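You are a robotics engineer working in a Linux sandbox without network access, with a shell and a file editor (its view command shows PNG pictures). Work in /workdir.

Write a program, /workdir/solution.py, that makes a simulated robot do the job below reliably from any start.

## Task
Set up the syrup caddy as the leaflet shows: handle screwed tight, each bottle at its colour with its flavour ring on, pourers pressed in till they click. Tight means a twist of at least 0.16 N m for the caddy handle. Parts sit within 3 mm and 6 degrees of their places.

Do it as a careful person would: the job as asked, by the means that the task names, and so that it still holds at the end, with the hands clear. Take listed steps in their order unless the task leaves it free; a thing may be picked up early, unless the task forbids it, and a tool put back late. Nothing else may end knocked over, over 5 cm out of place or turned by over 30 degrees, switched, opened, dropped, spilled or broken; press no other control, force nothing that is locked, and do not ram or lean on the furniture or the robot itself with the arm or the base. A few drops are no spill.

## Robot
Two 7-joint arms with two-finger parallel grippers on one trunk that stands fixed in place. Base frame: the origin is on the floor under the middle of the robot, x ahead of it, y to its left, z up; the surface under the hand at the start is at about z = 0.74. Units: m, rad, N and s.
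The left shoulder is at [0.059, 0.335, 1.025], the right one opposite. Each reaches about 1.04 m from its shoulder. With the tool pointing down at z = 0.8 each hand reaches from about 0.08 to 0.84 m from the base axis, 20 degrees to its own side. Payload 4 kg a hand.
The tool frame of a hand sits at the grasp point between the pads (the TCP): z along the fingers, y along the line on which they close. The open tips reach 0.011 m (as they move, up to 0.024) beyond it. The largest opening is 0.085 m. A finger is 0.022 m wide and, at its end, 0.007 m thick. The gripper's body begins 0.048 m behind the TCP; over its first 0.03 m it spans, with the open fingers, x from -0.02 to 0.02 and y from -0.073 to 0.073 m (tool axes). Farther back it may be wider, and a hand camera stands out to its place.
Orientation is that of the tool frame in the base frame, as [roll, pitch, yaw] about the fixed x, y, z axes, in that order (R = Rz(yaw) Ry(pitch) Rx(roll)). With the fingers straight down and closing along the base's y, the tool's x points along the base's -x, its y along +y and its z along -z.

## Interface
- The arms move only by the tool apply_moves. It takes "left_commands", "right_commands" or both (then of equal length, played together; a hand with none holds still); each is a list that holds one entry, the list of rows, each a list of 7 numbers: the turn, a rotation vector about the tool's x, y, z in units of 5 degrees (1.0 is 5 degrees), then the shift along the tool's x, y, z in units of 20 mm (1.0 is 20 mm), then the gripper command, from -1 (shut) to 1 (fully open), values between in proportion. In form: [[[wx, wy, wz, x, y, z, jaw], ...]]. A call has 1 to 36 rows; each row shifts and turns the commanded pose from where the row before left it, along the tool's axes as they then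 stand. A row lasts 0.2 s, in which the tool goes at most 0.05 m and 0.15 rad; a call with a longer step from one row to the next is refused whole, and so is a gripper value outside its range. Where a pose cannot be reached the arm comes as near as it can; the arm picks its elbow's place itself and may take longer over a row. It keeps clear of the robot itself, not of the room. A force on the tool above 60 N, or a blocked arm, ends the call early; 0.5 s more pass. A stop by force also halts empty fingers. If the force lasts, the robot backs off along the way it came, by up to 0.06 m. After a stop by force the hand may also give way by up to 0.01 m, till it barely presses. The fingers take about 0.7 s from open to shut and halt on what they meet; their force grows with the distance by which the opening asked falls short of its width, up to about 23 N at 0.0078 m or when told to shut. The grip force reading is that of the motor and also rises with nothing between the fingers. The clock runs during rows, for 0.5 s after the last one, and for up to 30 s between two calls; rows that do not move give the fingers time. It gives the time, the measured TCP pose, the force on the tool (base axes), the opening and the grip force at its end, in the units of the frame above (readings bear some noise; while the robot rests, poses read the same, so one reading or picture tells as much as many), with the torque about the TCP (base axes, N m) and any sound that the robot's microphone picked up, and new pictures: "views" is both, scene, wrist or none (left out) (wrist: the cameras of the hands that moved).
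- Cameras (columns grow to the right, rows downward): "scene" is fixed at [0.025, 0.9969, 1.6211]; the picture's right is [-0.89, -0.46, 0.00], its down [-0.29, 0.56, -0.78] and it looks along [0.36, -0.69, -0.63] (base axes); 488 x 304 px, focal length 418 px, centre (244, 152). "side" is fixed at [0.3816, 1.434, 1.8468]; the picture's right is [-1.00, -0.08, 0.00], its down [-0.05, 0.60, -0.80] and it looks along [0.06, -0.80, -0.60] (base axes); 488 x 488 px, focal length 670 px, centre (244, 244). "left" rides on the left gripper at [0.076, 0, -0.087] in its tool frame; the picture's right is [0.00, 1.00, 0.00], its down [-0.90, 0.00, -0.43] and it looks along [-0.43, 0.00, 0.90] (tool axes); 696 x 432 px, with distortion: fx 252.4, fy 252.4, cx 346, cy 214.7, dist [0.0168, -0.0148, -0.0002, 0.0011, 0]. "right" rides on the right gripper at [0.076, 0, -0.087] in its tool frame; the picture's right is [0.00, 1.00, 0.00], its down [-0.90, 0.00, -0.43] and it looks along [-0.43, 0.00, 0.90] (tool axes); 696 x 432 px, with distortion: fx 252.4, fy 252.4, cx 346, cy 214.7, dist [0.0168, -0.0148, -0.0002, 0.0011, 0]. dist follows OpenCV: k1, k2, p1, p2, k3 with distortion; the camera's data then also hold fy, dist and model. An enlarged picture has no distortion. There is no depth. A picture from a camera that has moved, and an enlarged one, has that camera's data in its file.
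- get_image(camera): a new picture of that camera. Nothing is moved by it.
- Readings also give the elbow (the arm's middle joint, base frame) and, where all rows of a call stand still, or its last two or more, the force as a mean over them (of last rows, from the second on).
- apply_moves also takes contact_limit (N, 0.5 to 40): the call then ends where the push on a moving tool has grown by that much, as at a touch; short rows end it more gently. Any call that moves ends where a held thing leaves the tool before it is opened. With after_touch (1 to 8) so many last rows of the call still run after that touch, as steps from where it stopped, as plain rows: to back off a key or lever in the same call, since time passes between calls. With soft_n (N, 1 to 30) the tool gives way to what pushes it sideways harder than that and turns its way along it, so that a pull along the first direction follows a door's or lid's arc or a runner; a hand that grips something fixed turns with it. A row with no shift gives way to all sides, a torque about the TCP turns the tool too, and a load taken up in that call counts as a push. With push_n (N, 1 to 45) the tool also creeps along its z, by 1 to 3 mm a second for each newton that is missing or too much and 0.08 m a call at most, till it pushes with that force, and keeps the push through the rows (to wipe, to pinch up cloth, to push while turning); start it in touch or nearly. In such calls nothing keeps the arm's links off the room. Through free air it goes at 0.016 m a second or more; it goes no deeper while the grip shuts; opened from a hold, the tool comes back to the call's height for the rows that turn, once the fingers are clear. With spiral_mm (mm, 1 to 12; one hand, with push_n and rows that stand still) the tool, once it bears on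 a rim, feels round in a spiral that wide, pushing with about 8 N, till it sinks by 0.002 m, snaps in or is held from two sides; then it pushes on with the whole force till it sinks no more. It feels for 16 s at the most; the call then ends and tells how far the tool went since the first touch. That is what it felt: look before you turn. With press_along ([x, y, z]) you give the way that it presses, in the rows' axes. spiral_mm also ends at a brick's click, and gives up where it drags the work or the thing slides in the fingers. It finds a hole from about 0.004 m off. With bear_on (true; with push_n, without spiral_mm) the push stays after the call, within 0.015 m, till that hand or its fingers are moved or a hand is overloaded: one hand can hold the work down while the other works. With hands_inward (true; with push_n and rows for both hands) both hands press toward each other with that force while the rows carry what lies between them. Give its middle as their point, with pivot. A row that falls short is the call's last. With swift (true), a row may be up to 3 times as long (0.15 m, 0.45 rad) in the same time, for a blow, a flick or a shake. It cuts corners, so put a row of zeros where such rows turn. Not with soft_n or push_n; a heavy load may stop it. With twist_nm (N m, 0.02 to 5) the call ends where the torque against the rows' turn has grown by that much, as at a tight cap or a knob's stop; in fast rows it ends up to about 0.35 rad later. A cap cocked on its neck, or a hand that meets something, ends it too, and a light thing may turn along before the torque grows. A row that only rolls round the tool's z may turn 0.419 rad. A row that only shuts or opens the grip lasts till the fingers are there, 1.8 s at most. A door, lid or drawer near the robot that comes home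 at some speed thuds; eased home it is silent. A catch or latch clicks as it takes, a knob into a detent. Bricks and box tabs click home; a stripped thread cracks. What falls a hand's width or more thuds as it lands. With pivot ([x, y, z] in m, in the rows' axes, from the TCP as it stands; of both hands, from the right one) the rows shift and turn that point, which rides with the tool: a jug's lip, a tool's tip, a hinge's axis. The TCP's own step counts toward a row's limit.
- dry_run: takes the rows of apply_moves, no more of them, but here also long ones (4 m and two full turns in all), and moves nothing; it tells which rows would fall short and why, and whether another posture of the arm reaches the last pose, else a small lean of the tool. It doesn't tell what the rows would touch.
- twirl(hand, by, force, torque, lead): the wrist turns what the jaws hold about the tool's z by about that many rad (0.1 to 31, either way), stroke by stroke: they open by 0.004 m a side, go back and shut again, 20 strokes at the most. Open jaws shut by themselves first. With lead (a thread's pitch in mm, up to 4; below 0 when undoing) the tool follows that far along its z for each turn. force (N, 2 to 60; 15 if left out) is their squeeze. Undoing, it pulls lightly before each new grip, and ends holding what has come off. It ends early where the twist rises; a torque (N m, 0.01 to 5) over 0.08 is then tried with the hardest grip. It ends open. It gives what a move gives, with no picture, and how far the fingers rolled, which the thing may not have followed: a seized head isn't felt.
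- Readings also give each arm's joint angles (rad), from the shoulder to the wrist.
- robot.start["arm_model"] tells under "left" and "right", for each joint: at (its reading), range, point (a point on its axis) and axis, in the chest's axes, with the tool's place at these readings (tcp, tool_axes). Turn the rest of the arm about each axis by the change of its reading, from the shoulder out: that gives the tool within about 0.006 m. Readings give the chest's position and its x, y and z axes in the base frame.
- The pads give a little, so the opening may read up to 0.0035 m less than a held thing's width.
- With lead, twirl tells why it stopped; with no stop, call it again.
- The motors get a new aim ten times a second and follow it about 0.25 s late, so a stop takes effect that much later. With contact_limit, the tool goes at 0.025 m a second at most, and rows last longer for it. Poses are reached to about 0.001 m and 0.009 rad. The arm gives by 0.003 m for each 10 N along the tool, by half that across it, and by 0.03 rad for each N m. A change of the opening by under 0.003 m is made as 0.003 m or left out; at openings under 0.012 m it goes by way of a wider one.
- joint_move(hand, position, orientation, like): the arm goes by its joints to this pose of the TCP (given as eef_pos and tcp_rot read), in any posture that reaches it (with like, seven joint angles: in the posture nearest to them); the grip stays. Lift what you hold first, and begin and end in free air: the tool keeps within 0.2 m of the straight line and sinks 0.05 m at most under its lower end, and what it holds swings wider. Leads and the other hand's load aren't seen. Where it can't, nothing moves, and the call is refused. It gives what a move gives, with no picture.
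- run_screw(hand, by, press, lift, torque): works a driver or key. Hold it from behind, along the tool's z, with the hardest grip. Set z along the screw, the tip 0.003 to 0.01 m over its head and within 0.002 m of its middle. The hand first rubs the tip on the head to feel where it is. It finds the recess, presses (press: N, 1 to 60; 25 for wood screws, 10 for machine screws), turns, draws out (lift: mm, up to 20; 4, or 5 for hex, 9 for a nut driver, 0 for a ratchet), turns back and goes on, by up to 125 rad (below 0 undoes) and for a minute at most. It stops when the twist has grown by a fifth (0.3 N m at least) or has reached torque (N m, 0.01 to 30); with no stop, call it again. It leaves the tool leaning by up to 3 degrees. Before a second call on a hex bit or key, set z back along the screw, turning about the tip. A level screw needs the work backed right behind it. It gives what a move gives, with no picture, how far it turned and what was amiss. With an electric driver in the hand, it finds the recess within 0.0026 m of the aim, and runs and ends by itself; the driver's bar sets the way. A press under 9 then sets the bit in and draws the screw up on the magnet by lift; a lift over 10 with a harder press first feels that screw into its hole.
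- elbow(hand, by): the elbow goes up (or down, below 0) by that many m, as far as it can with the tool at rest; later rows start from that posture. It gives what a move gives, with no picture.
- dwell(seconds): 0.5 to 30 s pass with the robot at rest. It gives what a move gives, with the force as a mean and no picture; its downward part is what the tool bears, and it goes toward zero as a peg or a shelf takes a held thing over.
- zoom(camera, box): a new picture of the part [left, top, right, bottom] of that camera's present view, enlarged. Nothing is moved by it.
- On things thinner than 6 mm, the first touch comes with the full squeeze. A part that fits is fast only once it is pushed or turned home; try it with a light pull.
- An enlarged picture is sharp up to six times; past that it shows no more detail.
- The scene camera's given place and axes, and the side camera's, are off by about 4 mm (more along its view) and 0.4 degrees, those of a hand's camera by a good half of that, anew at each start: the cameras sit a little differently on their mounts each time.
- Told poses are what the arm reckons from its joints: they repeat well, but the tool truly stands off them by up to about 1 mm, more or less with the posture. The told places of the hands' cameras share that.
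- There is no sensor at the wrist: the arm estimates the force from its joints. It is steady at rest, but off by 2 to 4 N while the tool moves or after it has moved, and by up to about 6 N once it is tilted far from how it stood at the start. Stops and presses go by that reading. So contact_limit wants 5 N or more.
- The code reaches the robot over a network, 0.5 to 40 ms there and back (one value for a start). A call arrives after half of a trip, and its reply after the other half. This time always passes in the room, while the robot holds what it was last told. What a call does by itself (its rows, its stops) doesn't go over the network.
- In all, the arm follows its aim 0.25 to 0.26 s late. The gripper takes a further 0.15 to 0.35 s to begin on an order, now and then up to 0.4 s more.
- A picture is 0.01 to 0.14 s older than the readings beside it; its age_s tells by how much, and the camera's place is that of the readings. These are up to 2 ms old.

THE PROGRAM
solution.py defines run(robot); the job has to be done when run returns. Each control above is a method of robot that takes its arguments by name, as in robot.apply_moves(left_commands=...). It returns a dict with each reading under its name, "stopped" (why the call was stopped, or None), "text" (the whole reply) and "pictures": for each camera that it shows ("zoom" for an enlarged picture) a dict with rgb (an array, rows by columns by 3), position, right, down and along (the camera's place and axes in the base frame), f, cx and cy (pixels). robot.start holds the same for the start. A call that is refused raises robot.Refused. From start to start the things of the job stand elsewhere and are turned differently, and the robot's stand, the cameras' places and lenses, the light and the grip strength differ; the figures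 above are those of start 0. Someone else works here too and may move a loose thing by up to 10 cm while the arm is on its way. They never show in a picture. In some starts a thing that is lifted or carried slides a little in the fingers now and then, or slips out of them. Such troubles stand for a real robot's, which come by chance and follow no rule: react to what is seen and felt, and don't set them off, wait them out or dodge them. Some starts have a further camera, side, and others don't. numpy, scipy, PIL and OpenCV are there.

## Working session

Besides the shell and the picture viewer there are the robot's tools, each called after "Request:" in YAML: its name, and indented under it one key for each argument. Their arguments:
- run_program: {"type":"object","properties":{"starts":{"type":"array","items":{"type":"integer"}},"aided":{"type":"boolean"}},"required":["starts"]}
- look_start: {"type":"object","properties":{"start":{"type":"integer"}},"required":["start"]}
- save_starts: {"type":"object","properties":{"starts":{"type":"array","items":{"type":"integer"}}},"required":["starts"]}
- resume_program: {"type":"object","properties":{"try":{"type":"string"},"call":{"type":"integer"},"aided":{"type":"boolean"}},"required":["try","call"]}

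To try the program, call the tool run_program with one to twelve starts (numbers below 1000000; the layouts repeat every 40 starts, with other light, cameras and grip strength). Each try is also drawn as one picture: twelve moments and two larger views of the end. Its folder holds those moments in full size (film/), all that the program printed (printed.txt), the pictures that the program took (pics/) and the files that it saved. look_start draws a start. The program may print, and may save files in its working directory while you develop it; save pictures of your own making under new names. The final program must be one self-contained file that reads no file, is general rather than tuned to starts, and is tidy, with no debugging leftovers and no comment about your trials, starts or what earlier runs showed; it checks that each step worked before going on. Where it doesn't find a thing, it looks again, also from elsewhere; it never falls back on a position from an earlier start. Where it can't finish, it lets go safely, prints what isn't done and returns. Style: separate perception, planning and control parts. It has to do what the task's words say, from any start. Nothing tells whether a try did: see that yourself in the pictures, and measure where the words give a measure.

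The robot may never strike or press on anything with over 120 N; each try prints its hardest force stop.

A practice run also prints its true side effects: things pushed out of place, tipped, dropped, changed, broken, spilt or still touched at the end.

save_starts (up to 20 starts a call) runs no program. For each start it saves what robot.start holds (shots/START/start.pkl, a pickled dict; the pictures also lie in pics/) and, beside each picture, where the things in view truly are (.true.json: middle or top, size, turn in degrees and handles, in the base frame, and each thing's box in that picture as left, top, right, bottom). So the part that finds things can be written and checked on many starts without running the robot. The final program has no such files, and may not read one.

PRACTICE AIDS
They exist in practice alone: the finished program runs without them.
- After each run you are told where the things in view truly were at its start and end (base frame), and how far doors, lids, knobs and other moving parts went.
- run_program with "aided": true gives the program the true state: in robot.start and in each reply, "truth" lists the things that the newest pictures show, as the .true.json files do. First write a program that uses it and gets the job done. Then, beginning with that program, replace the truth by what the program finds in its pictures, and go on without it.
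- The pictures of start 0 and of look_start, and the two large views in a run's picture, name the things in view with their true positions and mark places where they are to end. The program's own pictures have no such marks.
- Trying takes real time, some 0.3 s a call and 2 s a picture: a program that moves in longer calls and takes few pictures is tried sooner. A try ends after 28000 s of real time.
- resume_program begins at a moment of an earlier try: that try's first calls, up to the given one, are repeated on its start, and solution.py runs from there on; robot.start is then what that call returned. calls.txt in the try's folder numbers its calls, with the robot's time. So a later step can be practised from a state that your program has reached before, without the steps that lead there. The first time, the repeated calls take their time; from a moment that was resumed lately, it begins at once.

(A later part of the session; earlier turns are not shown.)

```bash
cd /workdir; cat src/20_view.py src/22_scene.py src/30_arm.py
```

```text
# ======================================================================================
# Perception
# ======================================================================================

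TABLE_COLOUR = np.array([0.855, 0.69, 0.463])
FULL_SCALE = 220


def white_balance(rgb):
    """Channel gains that give the table top, which fills most of the picture, its own colour.

    The hue is read where the red channel is not clipped.
    """
    pixels = rgb[::3, ::3].reshape(-1, 3) / 255 + 0.01
    warm = pixels[(pixels[:, 0] > 1.3 * pixels[:, 2]) & (pixels[:, 0] < 1.5 * pixels[:, 1])]
    if len(warm) < 500:
        return np.ones(3)
    lit = warm[warm[:, 1] > 0.7 * np.percentile(warm[:, 1], 80)]
    unclipped = lit[lit[:, 0] < 0.98]
    hue = np.median(unclipped if len(unclipped) > 300 else lit, axis=0)
    return TABLE_COLOUR / hue * hue[1] / np.median(lit[:, 1])


def tone_map(colour, tone):
    """For each pixel, from 0 to 1, how surely it has the named paint."""
    if tone == "label":
        return np.max([tone_map(colour, flavour) for flavour in FLAVOURS], axis=0)
    r, g, b = np.moveaxis(np.log(colour + 0.03), -1, 0)
    top = colour.max(-1)
    if tone == "cherry":
        return ramp(r - np.maximum(g, b) - 0.6 * np.maximum(g - b, 0), 0.4, 0.62)
    if tone == "mint":
        return ramp(g - np.maximum(r, b), 0.06, 0.25)
    if tone == "grape":
        return ramp(np.minimum(r, b) - g, 0.06, 0.24) * ramp(b - r, -0.35, -0.1)
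    if tone == "lemon":
        return ramp(g - b - 1.5 * np.abs(r - g), 0.28, 0.55)
    if tone == "black":
        in_glare = ramp(top, 0.55, 0.4) * ramp(np.ptp([r, g, b], axis=0), 0.5, 0.35)
        return np.maximum(ramp(top, 0.38, 0.26) * ramp(np.ptp(colour, axis=-1), 0.10, 0.05), 0.4 * in_glare)
    if tone == "wood":
        return ramp(colour[..., 1], 0.47, 0.38) * ramp(r - b, 0.1, 0.25) * ramp(r - g, 0.8, 0.6)
    if tone == "brown":
        return np.maximum(ramp(r - g, 0.33, 0.45), 0.25 * ramp(r - g, 0.25, 0.31)) * ramp(g - b, 0.1, 0.25)
    return ramp(colour.min(-1), 0.5, 0.62) * ramp(r - b, 0.38, 0.25)


class View:
    """One picture as a pinhole view with balanced colours."""

    def __init__(self, picture, gain, mount=np.eye(4), hand=None):
        rgb, self.focal = picture["rgb"], picture["f"]
        self.centre = np.array([picture["cx"], picture["cy"]]) - 0.5
        if "dist" in picture:
            matrix = np.array([[self.focal, 0, self.centre[0]], [0, self.focal, self.centre[1]], [0, 0, 1]])
            rgb = cv2.undistort(rgb, matrix, np.array(picture["dist"]))
        self.colour = np.clip(rgb * (gain * FULL_SCALE / 255) + 0.5, 0, 255).astype(np.uint8)
        self.size = np.array(rgb.shape[1::-1])
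        self.pose = frame(picture["position"], np.array([picture[k] for k in ("right", "down", "along")]).T) @ mount
        self.eye, self.hand = self.pose[:3, 3], hand
        self._tone, self._layers, self._free = None, {}, None

    def widened(self, tool, width, squeezed):
        """The view in which a soft part that the fingers squeeze has its own width again."""
        view, across = copy.copy(self), np.outer(tool[:3, 1], tool[:3, 1])
        view.pose = frame(self.eye, (np.eye(3) + (squeezed / width - 1) * across) @ self.pose[:3, :3])
        view.hand = Solid.union(gripper_blocks(width)).at(tool)
        return view

    def project(self, points):
        local = (points - self.eye) @ self.pose[:3, :3]
        return self.centre + self.focal * local[..., :2] / np.maximum(local[..., 2:], 1e-3)

    def sees(self, points, border=3):
        pixels = self.project(points)
        return ((pixels > border) & (pixels < self.size - 1 - border)).all(-1)

    def sees_past_hand(self, points):
        """Like sees, for many points that all lie beyond the fingers."""
        if self._free is None:
            pixels = np.stack(np.meshgrid(*(np.arange(0, n + 8, 8) for n in self.size)), -1)
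            rays = unit(np.dstack([(pixels - self.centre) / self.focal, np.ones(pixels.shape[:2])]))
            reach = self.hand.first_hits(self.eye, rays.reshape(-1, 3) @ self.pose[:3, :3].T)[0]
            self._free = cv2.erode(np.isinf(reach).reshape(pixels.shape[:2]).astype(np.uint8), np.ones((3, 3)))
        column, row = np.clip(self.project(points) / 8 + 0.5, 0, self.size // 8).astype(int).T
        return self.sees(points) & (self._free[row, column] > 0)

    def scale(self, point):
        """Pixels per metre at a point."""
        return self.focal / max((point - self.eye) @ self.pose[:3, 2], 0.02)

    def sample(self, tone, blur, pixels):
        """Red, green, blue and tone at the pixels, after blurring by about so many pixels."""
        level = int(np.clip(round(np.log2(blur)), -1, 5))
        if tone != self._tone:
            tones = tone_map(cv2.GaussianBlur(self.colour, (0, 0), 0.7) * np.float32(1 / FULL_SCALE), tone)
            self._tone, self._layers = tone, {None: np.dstack([self.colour, (tones * FULL_SCALE).astype(np.uint8)])}
        if level not in self._layers:
            self._layers[level] = cv2.GaussianBlur(self._layers[None], (0, 0), 2.0**level)
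        grid = np.ascontiguousarray(pixels.reshape(-1, pixels.shape[-2], 2), np.float32)
        values = cv2.remap(self._layers[level], grid, None, cv2.INTER_LINEAR, borderMode=cv2.BORDER_REPLICATE)
        return values.reshape(pixels.shape[:-1] + (4,)) * np.float32(1 / FULL_SCALE)


class Probes:
    """The visible outline points of a model in one view, and what should show at each."""

    def __init__(self, model, pose, view, around=None, stride=1):
        points, ways, blocks, roles = (a[::stride] for a in model.outline(place(inverse(pose), view.eye)))
        self.model, self.view = model, view
        world = place(pose, points)
        across = np.cross(ways @ pose[:3, :3].T, unit(world - view.eye))
        length, across = np.where(roles == FILL, 1.0, np.linalg.norm(across, axis=1)), unit(across)
        own = model.solid.only(model.solid.paints != "glass").at(pose)
        reach, paints = Solid.union([own] + self._nearby(place(pose, model.middle), around)).first_hits(
            view.eye, unit(np.r_[world - 3e-4 * across, world + 3e-4 * across] - view.eye))
        reach, paints = reach.reshape(2, -1), paints.reshape(2, -1)
        seen = (reach.max(0) > np.linalg.norm(world - view.eye, axis=1) - 0.001) & view.sees(world)
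        toned, glass = paints == model.tone, model.solid.paints[blocks] == "glass"
        seen &= toned.all(0) | (roles != FILL)
        sign = (toned[0] * 1.0 - toned[1]) * (roles == EDGE) * ~glass
        faint = glass | (paints[0] == paints[1])
        weight = length * np.where((sign != 0) | (roles != EDGE), 1.0, np.where(faint, 0.25, 0.6))
        self.points, self.ways, self.roles = points[seen], ways[seen], roles[seen]
        self.sign, self.weight = sign[seen], weight[seen]

    def _nearby(self, middle, around):
        solids = [s for s in (around, self.view.hand) if s is not None]
        ray = unit(middle - self.view.eye)
        return [s.only((np.linalg.norm(np.cross(s.centres - middle, ray), axis=1) < s.bounds + self.model.radius)
                       & (s.paints != "room")) for s in solids]

    def normals(self, pose):
        """World points, their pixels and the outline's normals in the picture."""
        world = place(pose, self.points)
        pixels = self.view.project(world)
        way = unit(self.view.project(world + 1e-4 * self.ways @ pose[:3, :3].T) - pixels)
        return world, pixels, np.c_[way[:, 1], -way[:, 0]]

    def responses(self, pixels, normals, width, sharp=False):
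        """From 0 to 1, how well the picture agrees with each probe at the given pixels."""
        before, on, after = (self.view.sample(self.model.tone, width / 2, pixels + k * width * normals)
                             for k in (-1, 0, 1))
        step = before - after
        contrast = np.sqrt((step[..., :3] ** 2).sum(-1))
        contrast = contrast / (contrast + (0.3 if sharp else 0.15))
        toned = self.sign * step[..., 3]
        if sharp:
            toned = contrast * ramp(toned, -0.3, 0.15)
        ridge = np.maximum((on - (before + after) / 2)[..., :3].mean(-1), 0)
        edge = np.where(self.sign != 0, toned, contrast)
        return np.choose(self.roles, [edge, ridge / (ridge + 0.08), on[..., 3] * (not sharp)])

    def crisp_edges(self, pixels, normals, reach):
        """From 0 to 1, whether a crisp edge runs the right way at each whole pixel across each probe."""
        across, along = np.arange(-reach - 3, reach + 4)[:, None, None, None], np.array([-1.5, 0.0, 1.5])[:, None, None]
        grid = pixels + across * normals + along * np.c_[normals[:, 1], -normals[:, 0]]
        patch = np.sqrt(self.view.sample(self.model.tone, 1, grid)[..., :3])
        step = np.linalg.norm((patch[2:] - patch[:-2]).mean(1), axis=-1)
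        skew = np.linalg.norm(patch[3:-3, 2] - patch[3:-3, 0], axis=-1) / 1.5
        peak = step[2:-2] - np.minimum(step[:-4], step[4:])
        return ramp(peak, 0.008, 0.025) * ramp(skew / (step[2:-2] + 1e-6), 0.45, 0.2)

    def tally(self, pose, play):
        """Edges found and expected, paint found and expected; the view may be off by the play in m."""
        world, pixels, normals = self.normals(pose)
        scale, fill = self.view.scale(world.mean(0)), self.roles == FILL
        slack, shifts = int(max(1, round(0.0004 * scale))), lattice(play * scale, max(1.0, play * scale / 3))[:, :2]
        steps = np.round(shifts @ normals.T).astype(int)
        reach = slack + np.abs(steps).max()
        crisp = cv2.dilate(self.crisp_edges(pixels, normals, reach), np.ones((2 * slack + 1, 1)))
        weight, painted = self.weight * ~fill, fill | (self.sign != 0)
        found = np.take_along_axis(crisp, steps + reach, 0) @ weight
        inside = pixels + shifts[found.argmax()] - (self.sign * max(1.5, 0.001 * scale))[:, None] * normals
        return found.max(), weight.sum(), self.view.sample(self.model.tone, 1, inside)[:, 3] @ painted, painted.sum()


def agreement(model, pose, views, around=None):
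    """From 0 to 1: the share of a model's edges that the pictures show, if they also show its paint."""
    totals = np.array([0.0, 4.0, 4.0, 10.0])
    for view in views:
        probes = Probes(model, pose, view, around)
        if len(probes.points):
            totals += probes.tally(pose, 0.001 * (len(views) > 1))
    return totals[0] / totals[1] * ramp(totals[2] / totals[3], 0.0, 0.3)


def facing(views, model, pose):
    """The views that show a good part of a thing."""
    return [view for view in views if view.sees(place(pose, model.skin)).mean() > 0.35]


def scan(model, pose, views, width, offsets=np.zeros((1, 3)), around=None, stride=1):
    """The match, from 0 to 1, of a model at a pose shifted by each of the offsets."""
    total, count = np.zeros(len(offsets)), 1e-9
    for view in views:
        probes = Probes(model, pose, view, around, stride)
        if len(probes.points):
            world, _, normals = probes.normals(pose)
            pixels = view.project(world + offsets[:, None])
            span = max(1.3, width * view.scale(world.mean(0)))
            total += probes.responses(pixels, normals, span) @ probes.weight
            count += probes.weight.sum()
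    return total / (count + 8.0 / stride)


def refine(model, pose, views, widths, spreads, around=None, prior=None):
    """Fit a pose to the pictures' edges, searching within ever smaller widths.

    The six spreads (m, rad; along the base axes, or a 6 x 6 covariance) say how far the pose
    may be from the prior one.  Each view may be a little off as a whole.
    """
    prior = pose if prior is None else prior
    stiffness = np.linalg.inv(spreads if np.ndim(spreads) == 2 else np.diag(np.square(spreads)))
    slack = np.zeros((len(views), 2))
    for width in widths:
        all_probes = [Probes(model, pose, view, around) for view in views]
        for _ in range(2):
            pivot = place(pose, model.middle)
            away = np.r_[pivot - place(prior, model.middle), turn_vector(pose[:3, :3] @ prior[:3, :3].T)]
            rows = [_edge_rows(p, pose, pivot, width, shift) for p, shift in zip(all_probes, slack)]
            step, slack = _solve_edges(rows, views, pivot, stiffness, away, slack)
            spin = turn(step[3:])
            pose = frame(pivot + step[:3] - spin @ pivot, spin) @ pose
    return pose


def _edge_rows(probes, pose, pivot, width, shift):
    """For each probe: how its pixel follows the pose, how far off the edge is, and its trust."""
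    view = probes.view
    if len(probes.points) < 5:
        return np.zeros((0, 8)), np.zeros(0), np.zeros(0), 1.0
    world, pixels, normals = probes.normals(pose)
    reach = max(2.0, width * view.scale(pivot))
    steps = np.linspace(-reach, reach, 15)
    line = pixels + shift + steps[:, None, None] * normals
    response = probes.responses(line, normals, max(1.2, reach / 3.5), sharp=True)
    best = np.clip((response * (1 - 0.35 * (steps / reach)[:, None] ** 2)).argmax(0), 1, 13)
    low, peak, high = (response[best + k, np.arange(len(best))] for k in (-1, 0, 1))
    fraction = np.clip((high - low) / np.maximum(2 * (2 * peak - low - high), 1e-6), -0.7, 0.7)
    miss = steps[best] + fraction * (steps[1] - steps[0])
    moves = np.stack([((view.project(world + 1e-4 * axis) - pixels) * normals).sum(1) / 1e-4 for axis in np.eye(3)], 1)
    trust = probes.weight * ramp(peak, 0.06, 0.4) * (peak + 0.02 > np.maximum(low, high))
    return np.c_[moves, np.cross(world - pivot, moves), normals], miss, trust, max(0.7, reach / 4)


def _solve_edges(rows, views, pivot, stiffness, away, slack):
    """A robust least-squares step for the pose and for each view's own shift."""
    size = 6 + slack.size
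    base, pull, blocks = np.zeros((size, size)), np.zeros(size), []
    base[:6, :6], pull[:6] = stiffness, -stiffness @ away
    for i, (view, (jacobian, miss, trust, noise)) in enumerate(zip(views, rows)):
        own = slice(6 + 2 * i, 8 + 2 * i)
        give = (0.002 * view.focal if len(views) > 1 else 0.01) ** -2
        base[own, own], pull[own] = give * np.eye(2), -give * slack[i]
        wide = np.zeros((len(miss), size))
        wide[:, :6], wide[:, own] = jacobian[:, :6], jacobian[:, 6:]
        blocks.append(np.c_[wide / noise, miss / noise, trust])
    table = np.concatenate(blocks)
    jacobian, miss, trust, step = table[:, :-2], table[:, -2], table[:, -1], np.zeros(size)
    for softness in (3.0, 1.5, 1.0, 1.0):
        weight = 0.25 * trust / (1 + ((miss - jacobian @ step) / softness) ** 2) ** 2
        step = np.linalg.solve(base + (jacobian.T * weight) @ jacobian, pull + (jacobian.T * weight) @ miss)
    return step[:6], slack + step[6:].reshape(-1, 2)


PARTS = {"handle": HANDLE,
         **{f"{flavour} ring": RINGS[flavour] for flavour in FLAVOURS},
         **{f"{flavour} bottle": BOTTLES[flavour] for flavour in FLAVOURS},
         **{f"pourer {number}": POURER for number in (1, 2, 3, 4)}}
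FIXTURES = {"bottle board": (BOTTLE_BOARD, (0.03, 0.28, 0.0)),
            "pourer board": (POURER_BOARD, (0.04, -0.27, 0.0)),
            "leaflet": (LEAFLET, (0.2, 0.0, 0.0))}
PAINT_HEIGHTS = {"handle": (0.154, 0.015), "ring": (0.01, 0.022, 0.034),
                 "bottle": (0.022, 0.04, 0.06), "pourer": (0.013, 0.024, 0.035)}
MOUTHS = {"handle": (STUD_TOP, STUD_TOP - CUP_FLOOR), "bottle": (CUP_RIM, CUP_RIM - CUP_FLOOR),
          "ring": (CUP_FLOOR + BOTTLE_TOP, BOTTLE_TOP - RING_SEAT), "pourer": (CUP_FLOOR + BOTTLE_TOP, STEM)}
COMFORT = {"board": 0.003, "leaflet": 0.015}


@dataclass
class Socket:
    """Where a part is to sit, how deep it goes in (nothing on the bare table), and whether its turn counts."""

    pose: np.ndarray
    depth: float = 0.0
    keyed: bool = False


class Scene:
    """What is known of the table: the things by name, one that is only suspected, and the room about them."""

    def __init__(self):
        self.things, self.suspect, self.flavours, self.origin = {}, None, list(FLAVOURS), None
        self.room = [box((0.15, 1.3), (-1.0, 1.2), (0.6, TABLE_Z), "room")]

    def furnish(self, caddy):
        """Add the wall at the table's right end and the shelf over its back, with a margin."""
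        self.things["caddy"], self.origin = caddy, caddy.pose[:3, 3]
        x, y, _ = self.origin
        self.room += [box((-0.5, 1.3), (y - 1.0, y - 0.66), (0.6, 2.0), "room"),
                      box((x + 0.08, x + 0.6), (-1.0, 1.2), (1.34, 1.42), "room"),
                      box((x + 0.43, x + 0.6), (-1.0, 1.2), (0.6, 2.0), "room")]

    def obstacles(self, *without):
        """Solids, each with the gap that a hand should like to keep from it."""
        return [(solid, 0.003) for solid in self.room] + [
            (thing.solid, COMFORT.get(thing.model.kind, 0.01))
            for name, thing in self.things.items() if name not in without]

    def around(self, *without):
        return Solid.union([solid for solid, _ in self.obstacles(*without)])

    def level_under(self, point):
        """The height of the board or table under a point."""
        boards = [place(inverse(thing.pose), point) for thing in self.things.values() if thing.model.kind == "board"]
        return TABLE_Z + BOARD_TOP * any((np.abs(local[:2]) < BOARD_HALVES).all() for local in boards)

    def is_another(self, name, thing):
        """Whether a thing that was taken for the named part is known under another name."""
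        return any(other != name and known.model.kind == thing.model.kind
                   and np.linalg.norm(known.middle - thing.middle) < 0.02 for other, known in self.things.items())

    def on_caddy(self, name):
        x, y, z = place(inverse(self.things["caddy"].pose), self.things[name].pose[:3, 3])
        return name in PARTS and abs(x) < 0.03 and abs(y) < 0.126 and z > 0.012

    def rider_near(self, point):
        """The name of the part on the caddy that is nearest to a point, if there is any."""
        riders = [name for name in self.things if self.on_caddy(name)]
        return min(riders, key=lambda name: np.linalg.norm(self.things[name].middle - point), default=None)

    def against_caddy(self, name):
        part = self.things[name]
        return self.things["caddy"].solid.distances(place(part.pose, part.model.hull)).min() < 0.012

    def update(self, name, thing):
        """Take in a new sight of a thing; what stands on the caddy goes along with it."""
        if name == "caddy":
            motion = thing.pose @ inverse(self.things[name].pose)
            for rider in [self.things[other] for other in self.things if self.on_caddy(other)]:
                rider.pose = motion @ rider.pose
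        self.things[name] = thing

    def search_points(self, name, centre, reach):
        """The places at which a part's paint might show, apart from those that other things explain."""
        model = PARTS[name]
        points = lattice(reach, 0.005, PAINT_HEIGHTS[model.kind]) + (*centre[:2], TABLE_Z)
        points = points[(points[:, 0] > self.origin[0] - 0.34) & (points[:, 0] < self.origin[0] + 0.4)]
        for other, thing in self.things.items():
            alike = thing.solid.only(np.isin(thing.model.solid.paints, ("white", "label", model.tone)))
            if other != name and len(alike.paints):
                points = points[alike.distances(points).min(0) > 0.01]
        return points

    def socket(self, kind, flavour=None):
        """The place of the handle, or of one flavour's bottle, ring or pourer."""
        y = CUP_PLACES[self.flavours.index(flavour)] if flavour else 0.0
        mouth, depth = MOUTHS[kind]
        return Socket(self.things["caddy"].pose @ frame((0.0, y, mouth - depth)), depth, keyed=kind == "pourer")


# ======================================================================================
# Planning
# ======================================================================================

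class Arm:
    """Kinematics of one arm, built from the robot's own description of it."""

    def __init__(self, model, chest):
        self.limits = np.array(model["range"])
        self.at = np.array(model["at"])
        self.points = place(chest, np.array(model["point"]))
        self.axes = unit(np.array(model["axis"])) @ chest[:3, :3].T
        self.tool = chest @ frame(model["tcp"], np.array(model["tool_axes"]).T)
        tool, points, axes = (part[0] for part in self.forward(np.zeros((1, 7))))
        self.signs = np.sign(axes[:, 1] + axes[:, 2])
        self.shoulder = np.r_[points[0, :2], points[1, 2]]
        self.lengths = np.diff([points[1, 2], points[3, 2], points[5, 2], tool[2, 3]])
        self.stretched_axes = tool[:3, :3]

    def forward(self, joints):
        """Tool poses, joint points and joint axes for a batch of postures."""
        moved = np.broadcast_to(np.eye(4), (len(joints), 4, 4))
        points, axes = [], []
        for point, axis, angle in zip(self.points, self.axes, (joints - self.at).T):
            points.append(place(moved, point))
            axes.append(moved[:, :3, :3] @ axis)
            spin = about(axis, angle)
            moved = moved @ frame(point - spin @ point, spin)
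        return moved @ self.tool, np.stack(points, 1), np.stack(axes, 1)

    def follow(self, joints, poses, steps=3):
        """The postures nearest to the given ones that reach the poses, and the miss in m."""
        for _ in range(steps):
            tool, points, axes = self.forward(joints)
            twist = turn_vector(poses[:, :3, :3] @ np.swapaxes(tool[:, :3, :3], 1, 2))
            error = np.c_[poses[:, :3, 3] - tool[:, :3, 3], twist]
            jacobian = np.concatenate([np.cross(axes, tool[:, None, :3, 3] - points), axes], 2)
            normal = np.swapaxes(jacobian, 1, 2) @ jacobian + 1e-4 * np.eye(6)
            joints = joints + np.clip(jacobian @ np.linalg.solve(normal, error[..., None]), -0.4, 0.4)[..., 0]
        return joints, np.linalg.norm(poses[:, :3, 3] - self.forward(joints)[0][:, :3, 3], axis=1)

    def solve(self, poses, swivel, flipped):
        """Postures with the elbow swung out of its highest place and the wrist either way."""
        upper, lower, hand = self.lengths
        line = poses[:, :3, 3] - hand * poses[:, :3, 2] - self.shoulder
        span = np.clip(np.linalg.norm(line, axis=1, keepdims=True), 0.2, upper + lower - 1e-3)
        line = unit(line)
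        up = unit(Z - line * line[:, 2:])
        along = (upper**2 - lower**2 + span**2) / (2 * span)
        out = np.cos(swivel)[:, None] * up + np.sin(swivel)[:, None] * np.cross(line, up)
        elbow = along * line + np.sqrt(upper**2 - along**2) * out
        angles, axes = [], np.eye(3)
        for link in (unit(elbow), unit(span * line - elbow), poses[:, :3, 2]):
            local = (link[:, None] @ axes)[:, 0]
            angles += [heading_of(local), np.arccos(np.clip(local[:, 2], -1, 1))]
            axes = axes @ about(Z, angles[-2]) @ about(Y, angles[-1])
        rest = np.swapaxes(axes, 1, 2) @ poses[:, :3, :3] @ self.stretched_axes.T
        joints = np.stack(angles + [heading_of(rest[:, :, 0])], 1)
        back = np.abs(joints[:, 0]) > rad(115)
        joints[back] = joints[back] * [1, -1, 1, 1, 1, 1, 1] + [np.pi, 0, np.pi, 0, 0, 0, 0]
        joints[flipped] = joints[flipped] * [1, 1, 1, 1, 1, -1, 1] + [0, 0, 0, 0, np.pi, 0, np.pi]
        return self.follow(wrapped(joints * self.signs), poses)

    def room(self, joints):
        """How far the postures stay from the nearest joint limit."""
        return np.minimum(joints - self.limits[:, 0], self.limits[:, 1] - joints).min(-1)

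    def links(self, joints):
        """Balls that cover the upper arm and the forearm."""
        points = self.forward(joints)[1]
        steps = np.linspace(0, 1, 8)[:, None]
        centres = [points[:, i, None] + steps * (points[:, i + 2, None] - points[:, i, None]) for i in (1, 3)]
        return balls_at(np.concatenate(centres, 1)[:, 2:], 0.062)

    def solid(self, joints):
        """The whole arm as an obstacle to the other one."""
        tool, points, _ = (part[0] for part in self.forward(joints[None]))
        line = [self.shoulder - 0.3 * Z, points[1], points[3], points[5], tool[:3, 3]]
        return Solid.union([rod(a, b, 0.07, "room") for a, b in zip(line, line[1:])])
```

```bash
cd /workdir; cat src/31_space.py src/32_plan.py
```

```text
FREE_AIR = 0.02
STRETCH = (0.30, 0.728)


def balls_at(points, radius=0.0):
    points = np.asarray(points, float)
    return np.concatenate([points, np.full(points.shape[:-1] + (1,), radius)], -1)


def carried(poses, balls):
    """The balls of a shape at each of the tool's poses."""
    radii = np.broadcast_to(balls[:, 3:], (len(poses), len(balls), 1))
    return np.concatenate([place(poses, balls[:, :3]), radii], -1)


@functools.lru_cache
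def empty_hand(opening, closing=0.0):
    """Balls that cover the hand, its camera and wrist, and what the tips gain in closing by so much."""
    gripper = Solid.union(gripper_blocks(opening))
    pads = gripper.at(frame((tip_depth(opening - closing) - tip_depth(opening)) * Z))
    bulk = Solid.union([cone(-0.14, -0.078, 0.0425, "hand"),
                        box((-0.058, -0.03), (-0.02, 0.02), (-0.117, -0.08), "hand"),
                        box((0.03, 0.1), (-0.022, 0.022), (-0.12, -0.08), "hand"),
                        box((0.03, 0.088), (-0.045, 0.045), (-0.175, -0.142), "hand")])
    return np.r_[balls_at(gripper.only(gripper.paints == "black").surface(0.008)),
                 balls_at(pads.only(pads.styles == "full").surface(0.012)),
                 balls_at(gripper.only(gripper.paints == "hand").surface(0.016), 0.001),
                 balls_at(bulk.surface(0.022), 0.005),
                 balls_at(np.arange(-0.14, -0.33, -0.03)[:, None] * Z, 0.054)]


def laden_hand(width, model, in_hand):
    return np.r_[empty_hand(width), balls_at(place(in_hand, model.hull))]


class Space:
    """Where one arm may go among obstacles, each given with the gap that it likes to be kept."""

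    def __init__(self, arm, obstacles):
        self.arm = arm
        self.solids, self.comfort = [o[0] for o in obstacles], np.array([o[1] for o in obstacles])

    def gaps(self, balls, cap=FREE_AIR + 0.005):
        return np.stack([solid.least_gaps(balls, cap) for solid in self.solids], -1)

    def crowding(self, gaps):
        """A cost for passing near things, endless for touching them."""
        return np.where(gaps.min(-1) < 0.0004, np.inf, 2 * (ramp(gaps / self.comfort, 1, 0) ** 2).sum(-1))

    def within_reach(self, poses):
        wrists = poses[:, :3, 3] - self.arm.lengths[2] * poses[:, :3, 2]
        spans = np.linalg.norm(wrists - self.arm.shoulder, axis=1)
        return (spans > STRETCH[0]) & (spans < STRETCH[1])

    def strain(self, joints, miss):
        """A cost for postures near joint limits, singular ones, obstacles and the robot's own middle."""
        links = self.arm.links(joints)
        room, gaps = self.arm.room(joints), self.gaps(links, 0.04).min(1)
        wrist_out = np.linalg.norm(links[:, -1, :2], axis=1)
        cost = (ramp(room, 0.5, 0.1) ** 2 + ramp(np.abs(joints[:, 5]), 0.5, 0.15) ** 2 + ramp(gaps, 0.04, 0.01) ** 2
                + 0.5 * ramp(np.abs(joints[:, 4]), 1.3, 2.6) + 2 * ramp(wrist_out, 0.15, 0.0))
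        return np.where((miss < 0.001) & (room > 0.1) & (gaps > 0.01), cost, np.inf)

    def postures(self, poses, near):
        """For each pose, the easiest posture and its cost."""
        swivels = np.tile(rad([0, -15, 15, -30, 30, -50, 50]), 2)
        every, flipped = np.tile(swivels, len(poses)), np.tile(np.arange(14) > 6, len(poses))
        joints, miss = self.arm.solve(np.repeat(poses, 14, 0), every, flipped)
        cost = (self.strain(joints, miss) + 0.8 * every**2 + 0.12 * np.abs(joints - near).max(1)).reshape(-1, 14)
        return joints.reshape(-1, 14, 7)[np.arange(len(poses)), cost.argmin(1)], cost.min(1)

    def appraise(self, poses, rise, shape, near):
        """Costs of working at the poses, and the postures at the given rise above them."""
        costs, joints = np.full(len(poses), np.inf), np.zeros((len(poses), 7))
        above = shifted(poses, rise * Z)
        left = np.flatnonzero(self.within_reach(poses) & self.within_reach(above))
        if len(left):
            gaps = [self.gaps(carried(shifted(poses[left], h * Z), shape), self.comfort.max())
                    for h in np.linspace(0, rise, 3 if rise else 1)]
            costs[left] = self.crowding(np.min(gaps, 0))
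            left = np.flatnonzero(np.isfinite(costs))
        if len(left):
            joints[left], strain = self.postures(above[left], near)
            lower = self.strain(*self.arm.follow(joints[left], poses[left]))
            costs[left] += np.maximum(strain, lower)
        return costs, joints

    def corridor(self, pose, joints, shape):
        """The best straight way from a pose into free air: its end's pose and posture, or None."""
        start = self.gaps(carried(pose[None], shape))[0]
        if start.min() >= FREE_AIR:
            return pose, joints
        ways = np.array([Z] + [about(Z, bearing) @ about(Y, slope) @ Z for slope in rad([25, 50, 80, 115])
                               for bearing in rad(np.arange(0, 360, 45))])
        costs, best = 0.3 * (1 - ways[:, 2]), (np.inf, None)
        for length in (0.008, 0.016, 0.028, 0.04, 0.055, 0.07, 0.09, 0.11, 0.13, 0.15, 0.18):
            left = np.flatnonzero(costs + 3 * length < best[0])
            if not len(left):
                break
            poses = shifted(pose, length * ways[left])
            gaps = self.gaps(carried(poses, shape))
            costs[left] += 0.5 * self.crowding(np.where(gaps >= start - 0.0002, np.maximum(gaps, 0.001), gaps))
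            ends, miss = self.arm.follow(np.tile(joints, (len(left), 1)), poses, 5)
            costs[left[(miss > 0.001) | (self.arm.room(ends) < min(0.06, self.arm.room(joints)))]] = np.inf
            totals = np.where((gaps.min(1) >= FREE_AIR) & self.within_reach(poses), costs[left] + 3 * length, np.inf)
            if totals.min() < best[0]:
                best = totals.min(), (poses[totals.argmin()], ends[totals.argmin()])
        return best[1]

    def _passable(self, start, end, shape, upright, margin, extra):
        steps = np.linspace(0, 1, 3 + int(np.abs(end - start).max() / 0.04))[:, None]
        joints = start + steps * (end - start)
        tools = self.arm.forward(joints)[0]
        path = tools[:, :3, 3]
        stray = np.linalg.norm(path - path[0] - steps * (path[-1] - path[0]), axis=1).max()
        if stray > 0.16 or path[:, 2].min() < min(path[0, 2], path[-1, 2]) - 0.04:
            return False
        if upright is not None:
            tilts = tilt_of(tools @ upright)
            if tilts.max() > max(tilts[0], tilts[-1]) + rad(25):
                return False
        away = np.minimum(*(np.linalg.norm(path - path[i], axis=1) for i in (0, -1)))
        needed = margin + extra * ramp(away, 0.02, 0.1)
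        links = self.gaps(self.arm.links(joints), 0.04).min(1)
        return (links.min() > min(0.005, links[0] - 0.001) and links[-1] > 0.005
                and (self.gaps(carried(tools, shape), 0.04).min(1) > needed).all())

    def _detours(self, joints):
        """Postures near one, with the tool higher up or nearer to the shoulder."""
        tool = self.arm.forward(joints[None])[0][0]
        inward = unit((self.arm.shoulder - tool[:3, 3]) * (1, 1, 0))
        moves = np.array([up * Z + back * way for up, back, way in (
            (0.04, 0.0, X), (0.09, 0.0, X), (0.05, 0.04, inward), (0.12, 0.08, inward), (0.2, 0.1, inward),
            (0.02, 0.1, -X), (0.06, 0.2, -X), (0.02, 0.18, inward), (0.15, 0.2, inward))])
        moved, miss = self.arm.follow(np.tile(joints, (len(moves), 1)), shifted(tool, moves), 6)
        return list(moved[miss < 0.002])

    def route(self, start, goal, shape, home, upright=None):
        """Postures to pass through by straight joint moves, the goal last, or None.

        Where the plain detours lead nowhere, postures scattered about both ends are tried as well.
        """
        ends, middle = np.array([start, goal]), (start + goal) / 2
        plain = [middle, home, np.r_[home[:6], start[6]], np.r_[home[:6], goal[6]]]
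        plain += [posture for base in (start, goal, middle, home) for posture in self._detours(base)]
        scattered = np.repeat(ends, 100, 0) + np.random.normal(0, (0.1, 0.2, 0.1, 0.2, 0.2, 0.3, 0.4), (200, 7))
        margin = min(0.014, self.gaps(carried(self.arm.forward(ends)[0], shape), 0.04).min() - 0.003)
        for nodes, extra in ((np.array(plain), 0.012), (np.array(plain), 0.0), (np.r_[plain, scattered], 0.0)):
            tools = self.arm.forward(nodes)[0]
            useful = ((self.gaps(carried(tools, shape), 0.04).min(1) > margin + extra)
                      & (self.arm.room(nodes) > 0.1) & (tools[:, 0, 3] > 0.22))
            passable = functools.partial(self._passable, shape=shape, upright=upright, margin=margin, extra=extra)
            path = shortest_path(np.r_[ends, nodes[useful]], passable)
            if path is not None:
                return path
        return None


def shortest_path(nodes, passable):
    """The nodes that lead from the first to the second; links are only tested when they are wanted."""
    steps = np.abs(nodes[:, None] - nodes)
    lengths, checked = steps.max(-1) + 0.1 * steps.sum(-1) + 0.4, set()
    while True:
        distances, before = dijkstra(lengths, indices=0, return_predecessors=True)
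        if np.isinf(distances[1]):
            return None
        path = [1]
        while path[0] != 0:
            path.insert(0, before[path[0]])
        for link in zip(path, path[1:]):
            if link not in checked and not passable(*nodes[list(link)]):
                lengths[link] = lengths[link[::-1]] = np.inf
                break
            checked.add(link)
        else:
            return nodes[path[1:]]


SPINS = rad(np.arange(0, 360, 10))
JAW_PLAY = 0.012
HOVER = 0.014
SHOVE, SHOVE_RISE = 0.05, 0.03
STANDING, LYING = (0, 20), (20, 180)
CAMERA = np.array([0.076, 0.0, -0.087])


@dataclass(frozen=True)
class Grip:
    """A way to hold a part: where on its axis, how far the finger tips pass that point, at what leans.

    It suits parts that are tilted within a range.  A grip with a cost holds less firmly and is
    only taken for want of a better one.
    """

    height: float
    width: float
    bite: float
    leans: tuple
    tilts: tuple = (0, 180)
    give: float = 0.0035
    cost: float = 0.0
    for_mounting: bool = True

    def grasps(self, spins, lean=0.0, share=1.0):
        """Tool poses in the part's frame."""
        axes = about(Z, spins) @ about(Y, rad(lean)) @ DOWN
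        return frame(self.height * Z, axes) @ frame((share * self.bite - tip_depth(self.width)) * Z)

    def fits(self, opening):
        """Whether shut fingers are as far apart as this hold would have them."""
        return -self.give - 0.002 < opening - self.width < 0.003

    @property
    def open_shape(self):
        return empty_hand(self.width + JAW_PLAY, JAW_PLAY)


GRIPS = {"handle": [Grip(0.143, 0.031, 0.012, (0, 10, 20, 45, 60, 75, 90, 105)),
                    Grip(0.09, 0.01, 0.005, (75, 90, 105), for_mounting=False)],
         "bottle": [Grip(0.104, 0.0246, 0.011, (0, 10, 20, 30, 40), STANDING),
                    Grip(0.056, 0.044, 0.010, (45, 60, 75, 90, 105, 120), for_mounting=False),
                    Grip(0.104, 0.0246, 0.011, (30, 40, 60, 75), LYING, cost=8.0, for_mounting=False)],
         "ring": [Grip(0.009, 0.041, 0.006, (0, 10, 20, 30, 45, 60, 75, 90)),
                  Grip(0.006, 0.041, 0.006, (135, 150, 160), LYING, for_mounting=False)],
         "pourer": [Grip(0.022, COLLAR, 0.003, (0, 10, 20, 30), give=COLLAR_GIVE),
                    Grip(0.022, COLLAR, 0.007, (45, 60, 75, 90, 105, 120, 135), LYING, give=COLLAR_GIVE),
                    Grip(0.004, 0.0154, 0.005, (75, 90, 105, 120, 135), LYING, cost=2.0, for_mounting=False),
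                    Grip(0.046, 0.0075, 0.004, (45, 60, 75, 90, 105), LYING, cost=4.0, for_mounting=False)]}


@dataclass
class Visit:
    """The way in to a working pose: from free air to a point above it, then straight down."""

    side: str
    grip: Grip
    pose: np.ndarray
    rise: float
    outer: np.ndarray
    joints: np.ndarray


def awkwardness(poses):
    """A cost for a tool that leans, or whose fingers do not close level."""
    lean, skew = np.pi - tilt_of(poses), np.abs(np.pi / 2 - np.arccos(np.clip(poses[:, 2, 1], -1, 1)))
    return np.where((lean < rad(100)) & (skew < rad(35)), 0.9 * lean + 0.5 * lean**2 + 2 * skew, np.inf)


class Choices:
    """The tool poses at which one arm could take or leave a part, with their costs."""

    def __init__(self, planner, side, name, thing, grip, grasps, rise, near, laden_first):
        self.side, self.grip, self.rise, self.poses = side, grip, rise, thing.pose @ grasps
        self.empty = planner.space(side, name, extra=[(thing.solid, 0.004)]), grip.open_shape
        self.laden = planner.space(side, name), laden_hand(grip.width, thing.model, inverse(grasps[0]))
        self.passes = [self.laden, self.empty] if laden_first else [self.empty, self.laden]
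        self.costs, self.joints, self.found = awkwardness(self.poses), np.zeros((len(grasps), 7)), {}
        left = np.isfinite(self.costs)
        costs, self.joints[left] = self.empty[0].appraise(self.poses[left], rise, grip.open_shape, near)
        self.costs[left] += costs + planner.whim(len(costs))
        left = np.isfinite(self.costs)
        eyes = place(shifted(self.poses[left], rise * Z), CAMERA)
        sights = balls_at(np.linspace(eyes, thing.middle + laden_first * rise * Z, 12, axis=1))
        self.costs[left] += 0.8 * (self.laden[0].gaps(sights).min(1) < 0.003)

    def visit(self, index):
        """The way in to one of the poses, if there is a way in and a way out."""
        if index not in self.found:
            inner = shifted(self.poses[index], self.rise * Z)
            ways = [space.corridor(inner, self.joints[index], shape) for space, shape in self.passes]
            self.found[index] = all(ways) and Visit(self.side, self.grip, self.poses[index], self.rise, *ways[0])
        if not self.found[index]:
            self.costs[index] = np.inf
        return self.found[index]

    def best(self):
        while np.isfinite(self.costs.min()):
            if self.visit(self.costs.argmin()):
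                return self.visit(self.costs.argmin())
        return None


class Planner:
    """Chooses hands, grasps, postures and viewpoints for the scene as it is known."""

    def __init__(self, arms, scene):
        self.arms, self.scene, self.homes = arms, scene, {}
        self.variety, self.random = 0.0, np.random.default_rng(0)
        for side, arm in arms.items():
            pose = frame((0.37, 1.15 * arm.shoulder[1], 1.05), DOWN)
            self.homes[side] = np.r_[arm.solve(pose[None], np.zeros(1), np.zeros(1, bool))[0][0, :6], 1.5]
        self.parked = {side: arm.solid(self.homes[side]) for side, arm in arms.items()}

    def whim(self, count):
        """Extra costs that make a renewed try differ from the one that failed."""
        return self.variety * self.random.random(count)

    def space(self, side, *without, extra=(), other=None):
        other = other or next(solid for key, solid in self.parked.items() if key != side)
        suspect = [(self.scene.suspect.solid, 0.01)] if self.scene.suspect else []
        return Space(self.arms[side], self.scene.obstacles(*without) + [(other, 0.02), *suspect, *extra])

    def viewpoint(self, point, distance, bearing, tilt, hands, ignore=None, apart_from=()):
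        """The side, tool pose and posture for a clear look at a point from about the given way.

        The hands come as side: (joints, opening, cost of using it).
        """
        grid = np.meshgrid(np.arange(-105, 106, 15), [12, 25, 38, 52], [-60, -30, 0, 30, 60])
        bearings, tilts, rolls = (rad(values.ravel()) for values in grid)
        axes = about(Z, bearings) @ about(Y, -tilts) @ about(Z, rolls) @ about(Y, rad(12)) @ DOWN
        sights = axes @ about(Y, rad(-12))[:, 2]
        poses = frame(point - distance * sights - axes @ CAMERA, axes)
        wanted = about(Z, bearing) @ about(Y, -tilt) @ -Z
        costs = 2 * np.arccos(np.clip(sights @ wanted, -1, 1)) + 0.3 * np.abs(rolls)
        for eye in apart_from:
            costs += 2 * ramp(sights @ unit(point - eye), np.cos(rad(40)), 1.0)
        if ignore:
            around = self.scene.around(ignore)
            for target in point + 0.012 * np.array([X, -X, Y, -Y, Z]):
                costs += 0.5 * (around.first_hits(target, -sights)[0] < distance)
        best = (np.inf, None)
        for side, (joints, opening, extra) in sorted(hands.items(), key=lambda item: item[1][2]):
            space = self.space(side)
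            left = np.flatnonzero((costs + extra < best[0]) & space.within_reach(poses))
            left = left[np.argsort(costs[left])][:48]
            if len(left):
                postures, strain = space.postures(poses[left], joints)
                clear = space.gaps(carried(poses[left], empty_hand(opening)), 0.04).min(1) > 0.035
                totals = np.where(clear, costs[left] + strain + extra + self.whim(len(left)), np.inf)
                if totals.min() < best[0]:
                    best = totals.min(), (side, poses[left[totals.argmin()]], postures[totals.argmin()])
        return best[1]

    def _styles(self, thing, sockets):
        """Each way to hold a part for each socket, with the least that it can cost."""
        spins = SPINS + heading_of(thing.pose[2, :2])
        tilt = np.degrees(tilt_of(thing.pose))
        grips = [grip for grip in GRIPS[thing.model.kind] if grip.tilts[0] <= tilt <= grip.tilts[1]]
        for grip, socket, share in itertools.product(grips, sockets, (1.0, 0.6, 0.25)):
            for lean in {sign * lean for lean in grip.leans for sign in (-1, 1)}:
                grasps = grip.grasps(spins, lean, share)
                own = grip.cost + 1.2 * (1 - share) + self.whim(1)[0]
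                least = own + awkwardness(thing.pose @ grasps).min() + awkwardness(socket.pose @ grasps).min()
                if np.isfinite(least) and (grip.for_mounting or not socket.depth):
                    yield least, own, grip, grasps, socket

    def pick_rise(self, thing, grip):
        top = place(thing.pose, thing.model.hull)[:, 2].max()
        return max(0.035, top - place(thing.pose, grip.height * Z)[2] + 0.025)

    def transfer(self, name, sockets):
        """The best visit for picking a part up so that it can go to one of the sockets, and that socket."""
        thing, best, picks = self.scene.things[name], (np.inf, None), {}
        for least, own, grip, grasps, socket in sorted(self._styles(thing, sockets), key=lambda style: style[0]):
            if least + 0.5 > best[0]:
                break
            for side, home in self.homes.items():
                key, rise = (side, grasps.tobytes()), self.pick_rise(thing, grip)
                if key not in picks:
                    picks[key] = Choices(self, side, name, thing, grip, grasps, rise, home, False)
                pick = picks[key]
                if own + pick.costs.min() + awkwardness(socket.pose @ grasps).min() >= best[0]:
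                    continue
                put = Choices(self, side, name, Thing(thing.model, socket.pose), grip, grasps,
                              socket.depth + HOVER, home, True)
                extra = own + 0.12 * np.abs(pick.joints[:, None] - put.joints).max(-1)
                extra += socket.keyed * 1.5 * (1 - np.eye(len(SPINS)))
                while (table := extra + pick.costs[:, None] + put.costs).min() < best[0]:
                    i, k = np.unravel_index(table.argmin(), table.shape)
                    if pick.visit(i) and put.visit(k):
                        best = table[i, k], (pick.visit(i), socket)
        return best[1]

    def placing(self, side, load, socket, near):
        """The best visit for putting a held part into a socket."""
        grasps = frame(axes=about(Z, SPINS)) @ inverse(load.in_hand)
        put = Choices(self, side, load.name, Thing(load.model, socket.pose), load.grip, grasps,
                      socket.depth + HOVER, near, True)
        put.costs[1:] += 1.5 * socket.keyed
        return put.best()

    def free_spots(self, name, near, lying):
        """A few sockets on the bare table in front, where a part can wait for a better grasp."""
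        model, caddy = PARTS[name], self.scene.things["caddy"].pose[:3, 3]
        points = lattice((0.12, 0.42), 0.03) + (0.47, caddy[1], TABLE_Z + 0.01)
        things = Solid.union([thing.solid for other, thing in self.scene.things.items() if other != name])
        room = things.distances(points).min(0) - model.radius * lying
        points = points[(room > 0.045) & (points[:, 0] > self.scene.origin[0] - 0.25)]
        costs = (np.abs(points[:, 1] - (near[1] + caddy[1]) / 2) + np.abs(points[:, 0] - 0.47)
                 - 2 * np.minimum(things.distances(points).min(0), 0.1) + 0.1 * self.whim(len(points)))
        spots, headings = [], (90, -90) if lying and model.kind == "ring" else (0,)
        while len(spots) < 3 and np.isfinite(costs.min(initial=np.inf)):
            spots.append(points[costs.argmin()])
            costs[np.linalg.norm(points - spots[-1], axis=1) < 0.1] = np.inf
        return [Socket(model.resting(spot, about(Z, rad(heading)) @ about(Y, -np.pi / 2 * lying), TABLE_Z))
                for spot in spots for heading in headings]

    def _open_ways(self, name):
        """The level ways in which a part is free to slide, those that lead farthest from other things first."""
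        thing = self.scene.things[name]
        others = Solid.union([other.solid for key, other in self.scene.things.items() if key != name])
        hull = place(thing.pose, thing.model.hull)
        steps, least = np.linspace(0, SHOVE, 6), min(others.distances(hull).min(), 0.0) - 0.002
        ways = [way for way in about(Z, SPINS) @ X
                if all(others.distances(hull + step * way).min() > least for step in steps)]
        return sorted(ways, key=lambda way: 0.02 * self.whim(1)[0] - others.distances(
            thing.middle + SHOVE * np.outer((1, 2, 3), way)).min(0).sum())

    def shoving(self, name):
        """The best visit for pushing a hemmed-in part toward the open with shut fingers, and that push."""
        thing, shape = self.scene.things[name], empty_hand(0.0)
        bearings, leans, rolls = (g.ravel() for g in np.meshgrid(SPINS[::3], rad([10, 25, 45]), SPINS[::3]))
        axes = about(Z, bearings) @ about(Y, leans) @ about(Z, rolls) @ DOWN
        offsets = place(thing.pose, thing.model.hull) - thing.middle
        for way in self._open_ways(name):
            behind = 0.016 - (offsets @ way)[np.abs(offsets @ np.cross(Z, way)) < 0.012].min()
            poses = frame(thing.middle - behind * way, axes) @ frame(-tip_depth(0.0) * Z)
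            push, options = (0.008 + SHOVE) * way, []
            for side, home in self.homes.items():
                space = self.space(side, name, extra=[(thing.solid, 0.003)])
                costs, joints = space.appraise(poses, SHOVE_RISE, shape, home)
                left = np.flatnonzero(np.isfinite(costs))
                for share in (0.5, 1.0):
                    ends = shifted(poses[left], share * push)
                    costs[left] += self.space(side, name).appraise(ends, 0.0, shape, home)[0]
                options += [(costs[i] + 0.9 * leans[i], side, space, poses[i], joints[i]) for i in left]
            for cost, side, space, pose, joints in sorted(options, key=lambda option: option[0])[:5]:
                way_in = np.isfinite(cost) and space.corridor(shifted(pose, SHOVE_RISE * Z), joints, shape)
                if way_in:
                    return Visit(side, Grip(thing.model.middle[2], 0.0, 0.0, ()), pose, SHOVE_RISE, *way_in), push
        return None

    def twisting(self, name, angle):
        """The best visit for turning a mounted part about its axis from above, and how far it can turn."""
        thing, best = self.scene.things[name], (np.inf, None)
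        grip = GRIPS[thing.model.kind][0]
        steps = int(np.ceil(abs(angle) / SPINS[1]))
        for (side, home), lean in itertools.product(self.homes.items(), (0, -10, 10) if angle else (0,)):
            choices = Choices(self, side, name, thing, grip, grip.grasps(SPINS, lean), 0.03, home, False)
            choices.passes = [choices.empty]
            runs = np.arange(len(SPINS))[:, None] + int(np.sign(angle)) * np.arange(steps + 1)
            arm = self.arms[side]
            roll = np.eye(7)[6] * SPINS[1] * np.sign(arm.forward(home[None])[2][0, 6, 2])
            for index in np.flatnonzero(np.isfinite(choices.costs)):
                costs = np.maximum.accumulate(choices.costs[runs[index] % len(SPINS)])
                costs[arm.room(choices.joints[index] + np.outer(runs[index] - index, roll)) < 0.25] = np.inf
                costs[:-1] += 3 + 0.3 * np.arange(steps, 0, -1)
                costs[0] = np.inf if steps else costs[0]
                if costs.min() < best[0] and choices.visit(index):
                    reach = np.sign(angle) * min(abs(angle), costs.argmin() * SPINS[1])
                    best = costs.min(), (choices.visit(index), reach)
        return best[1]
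```

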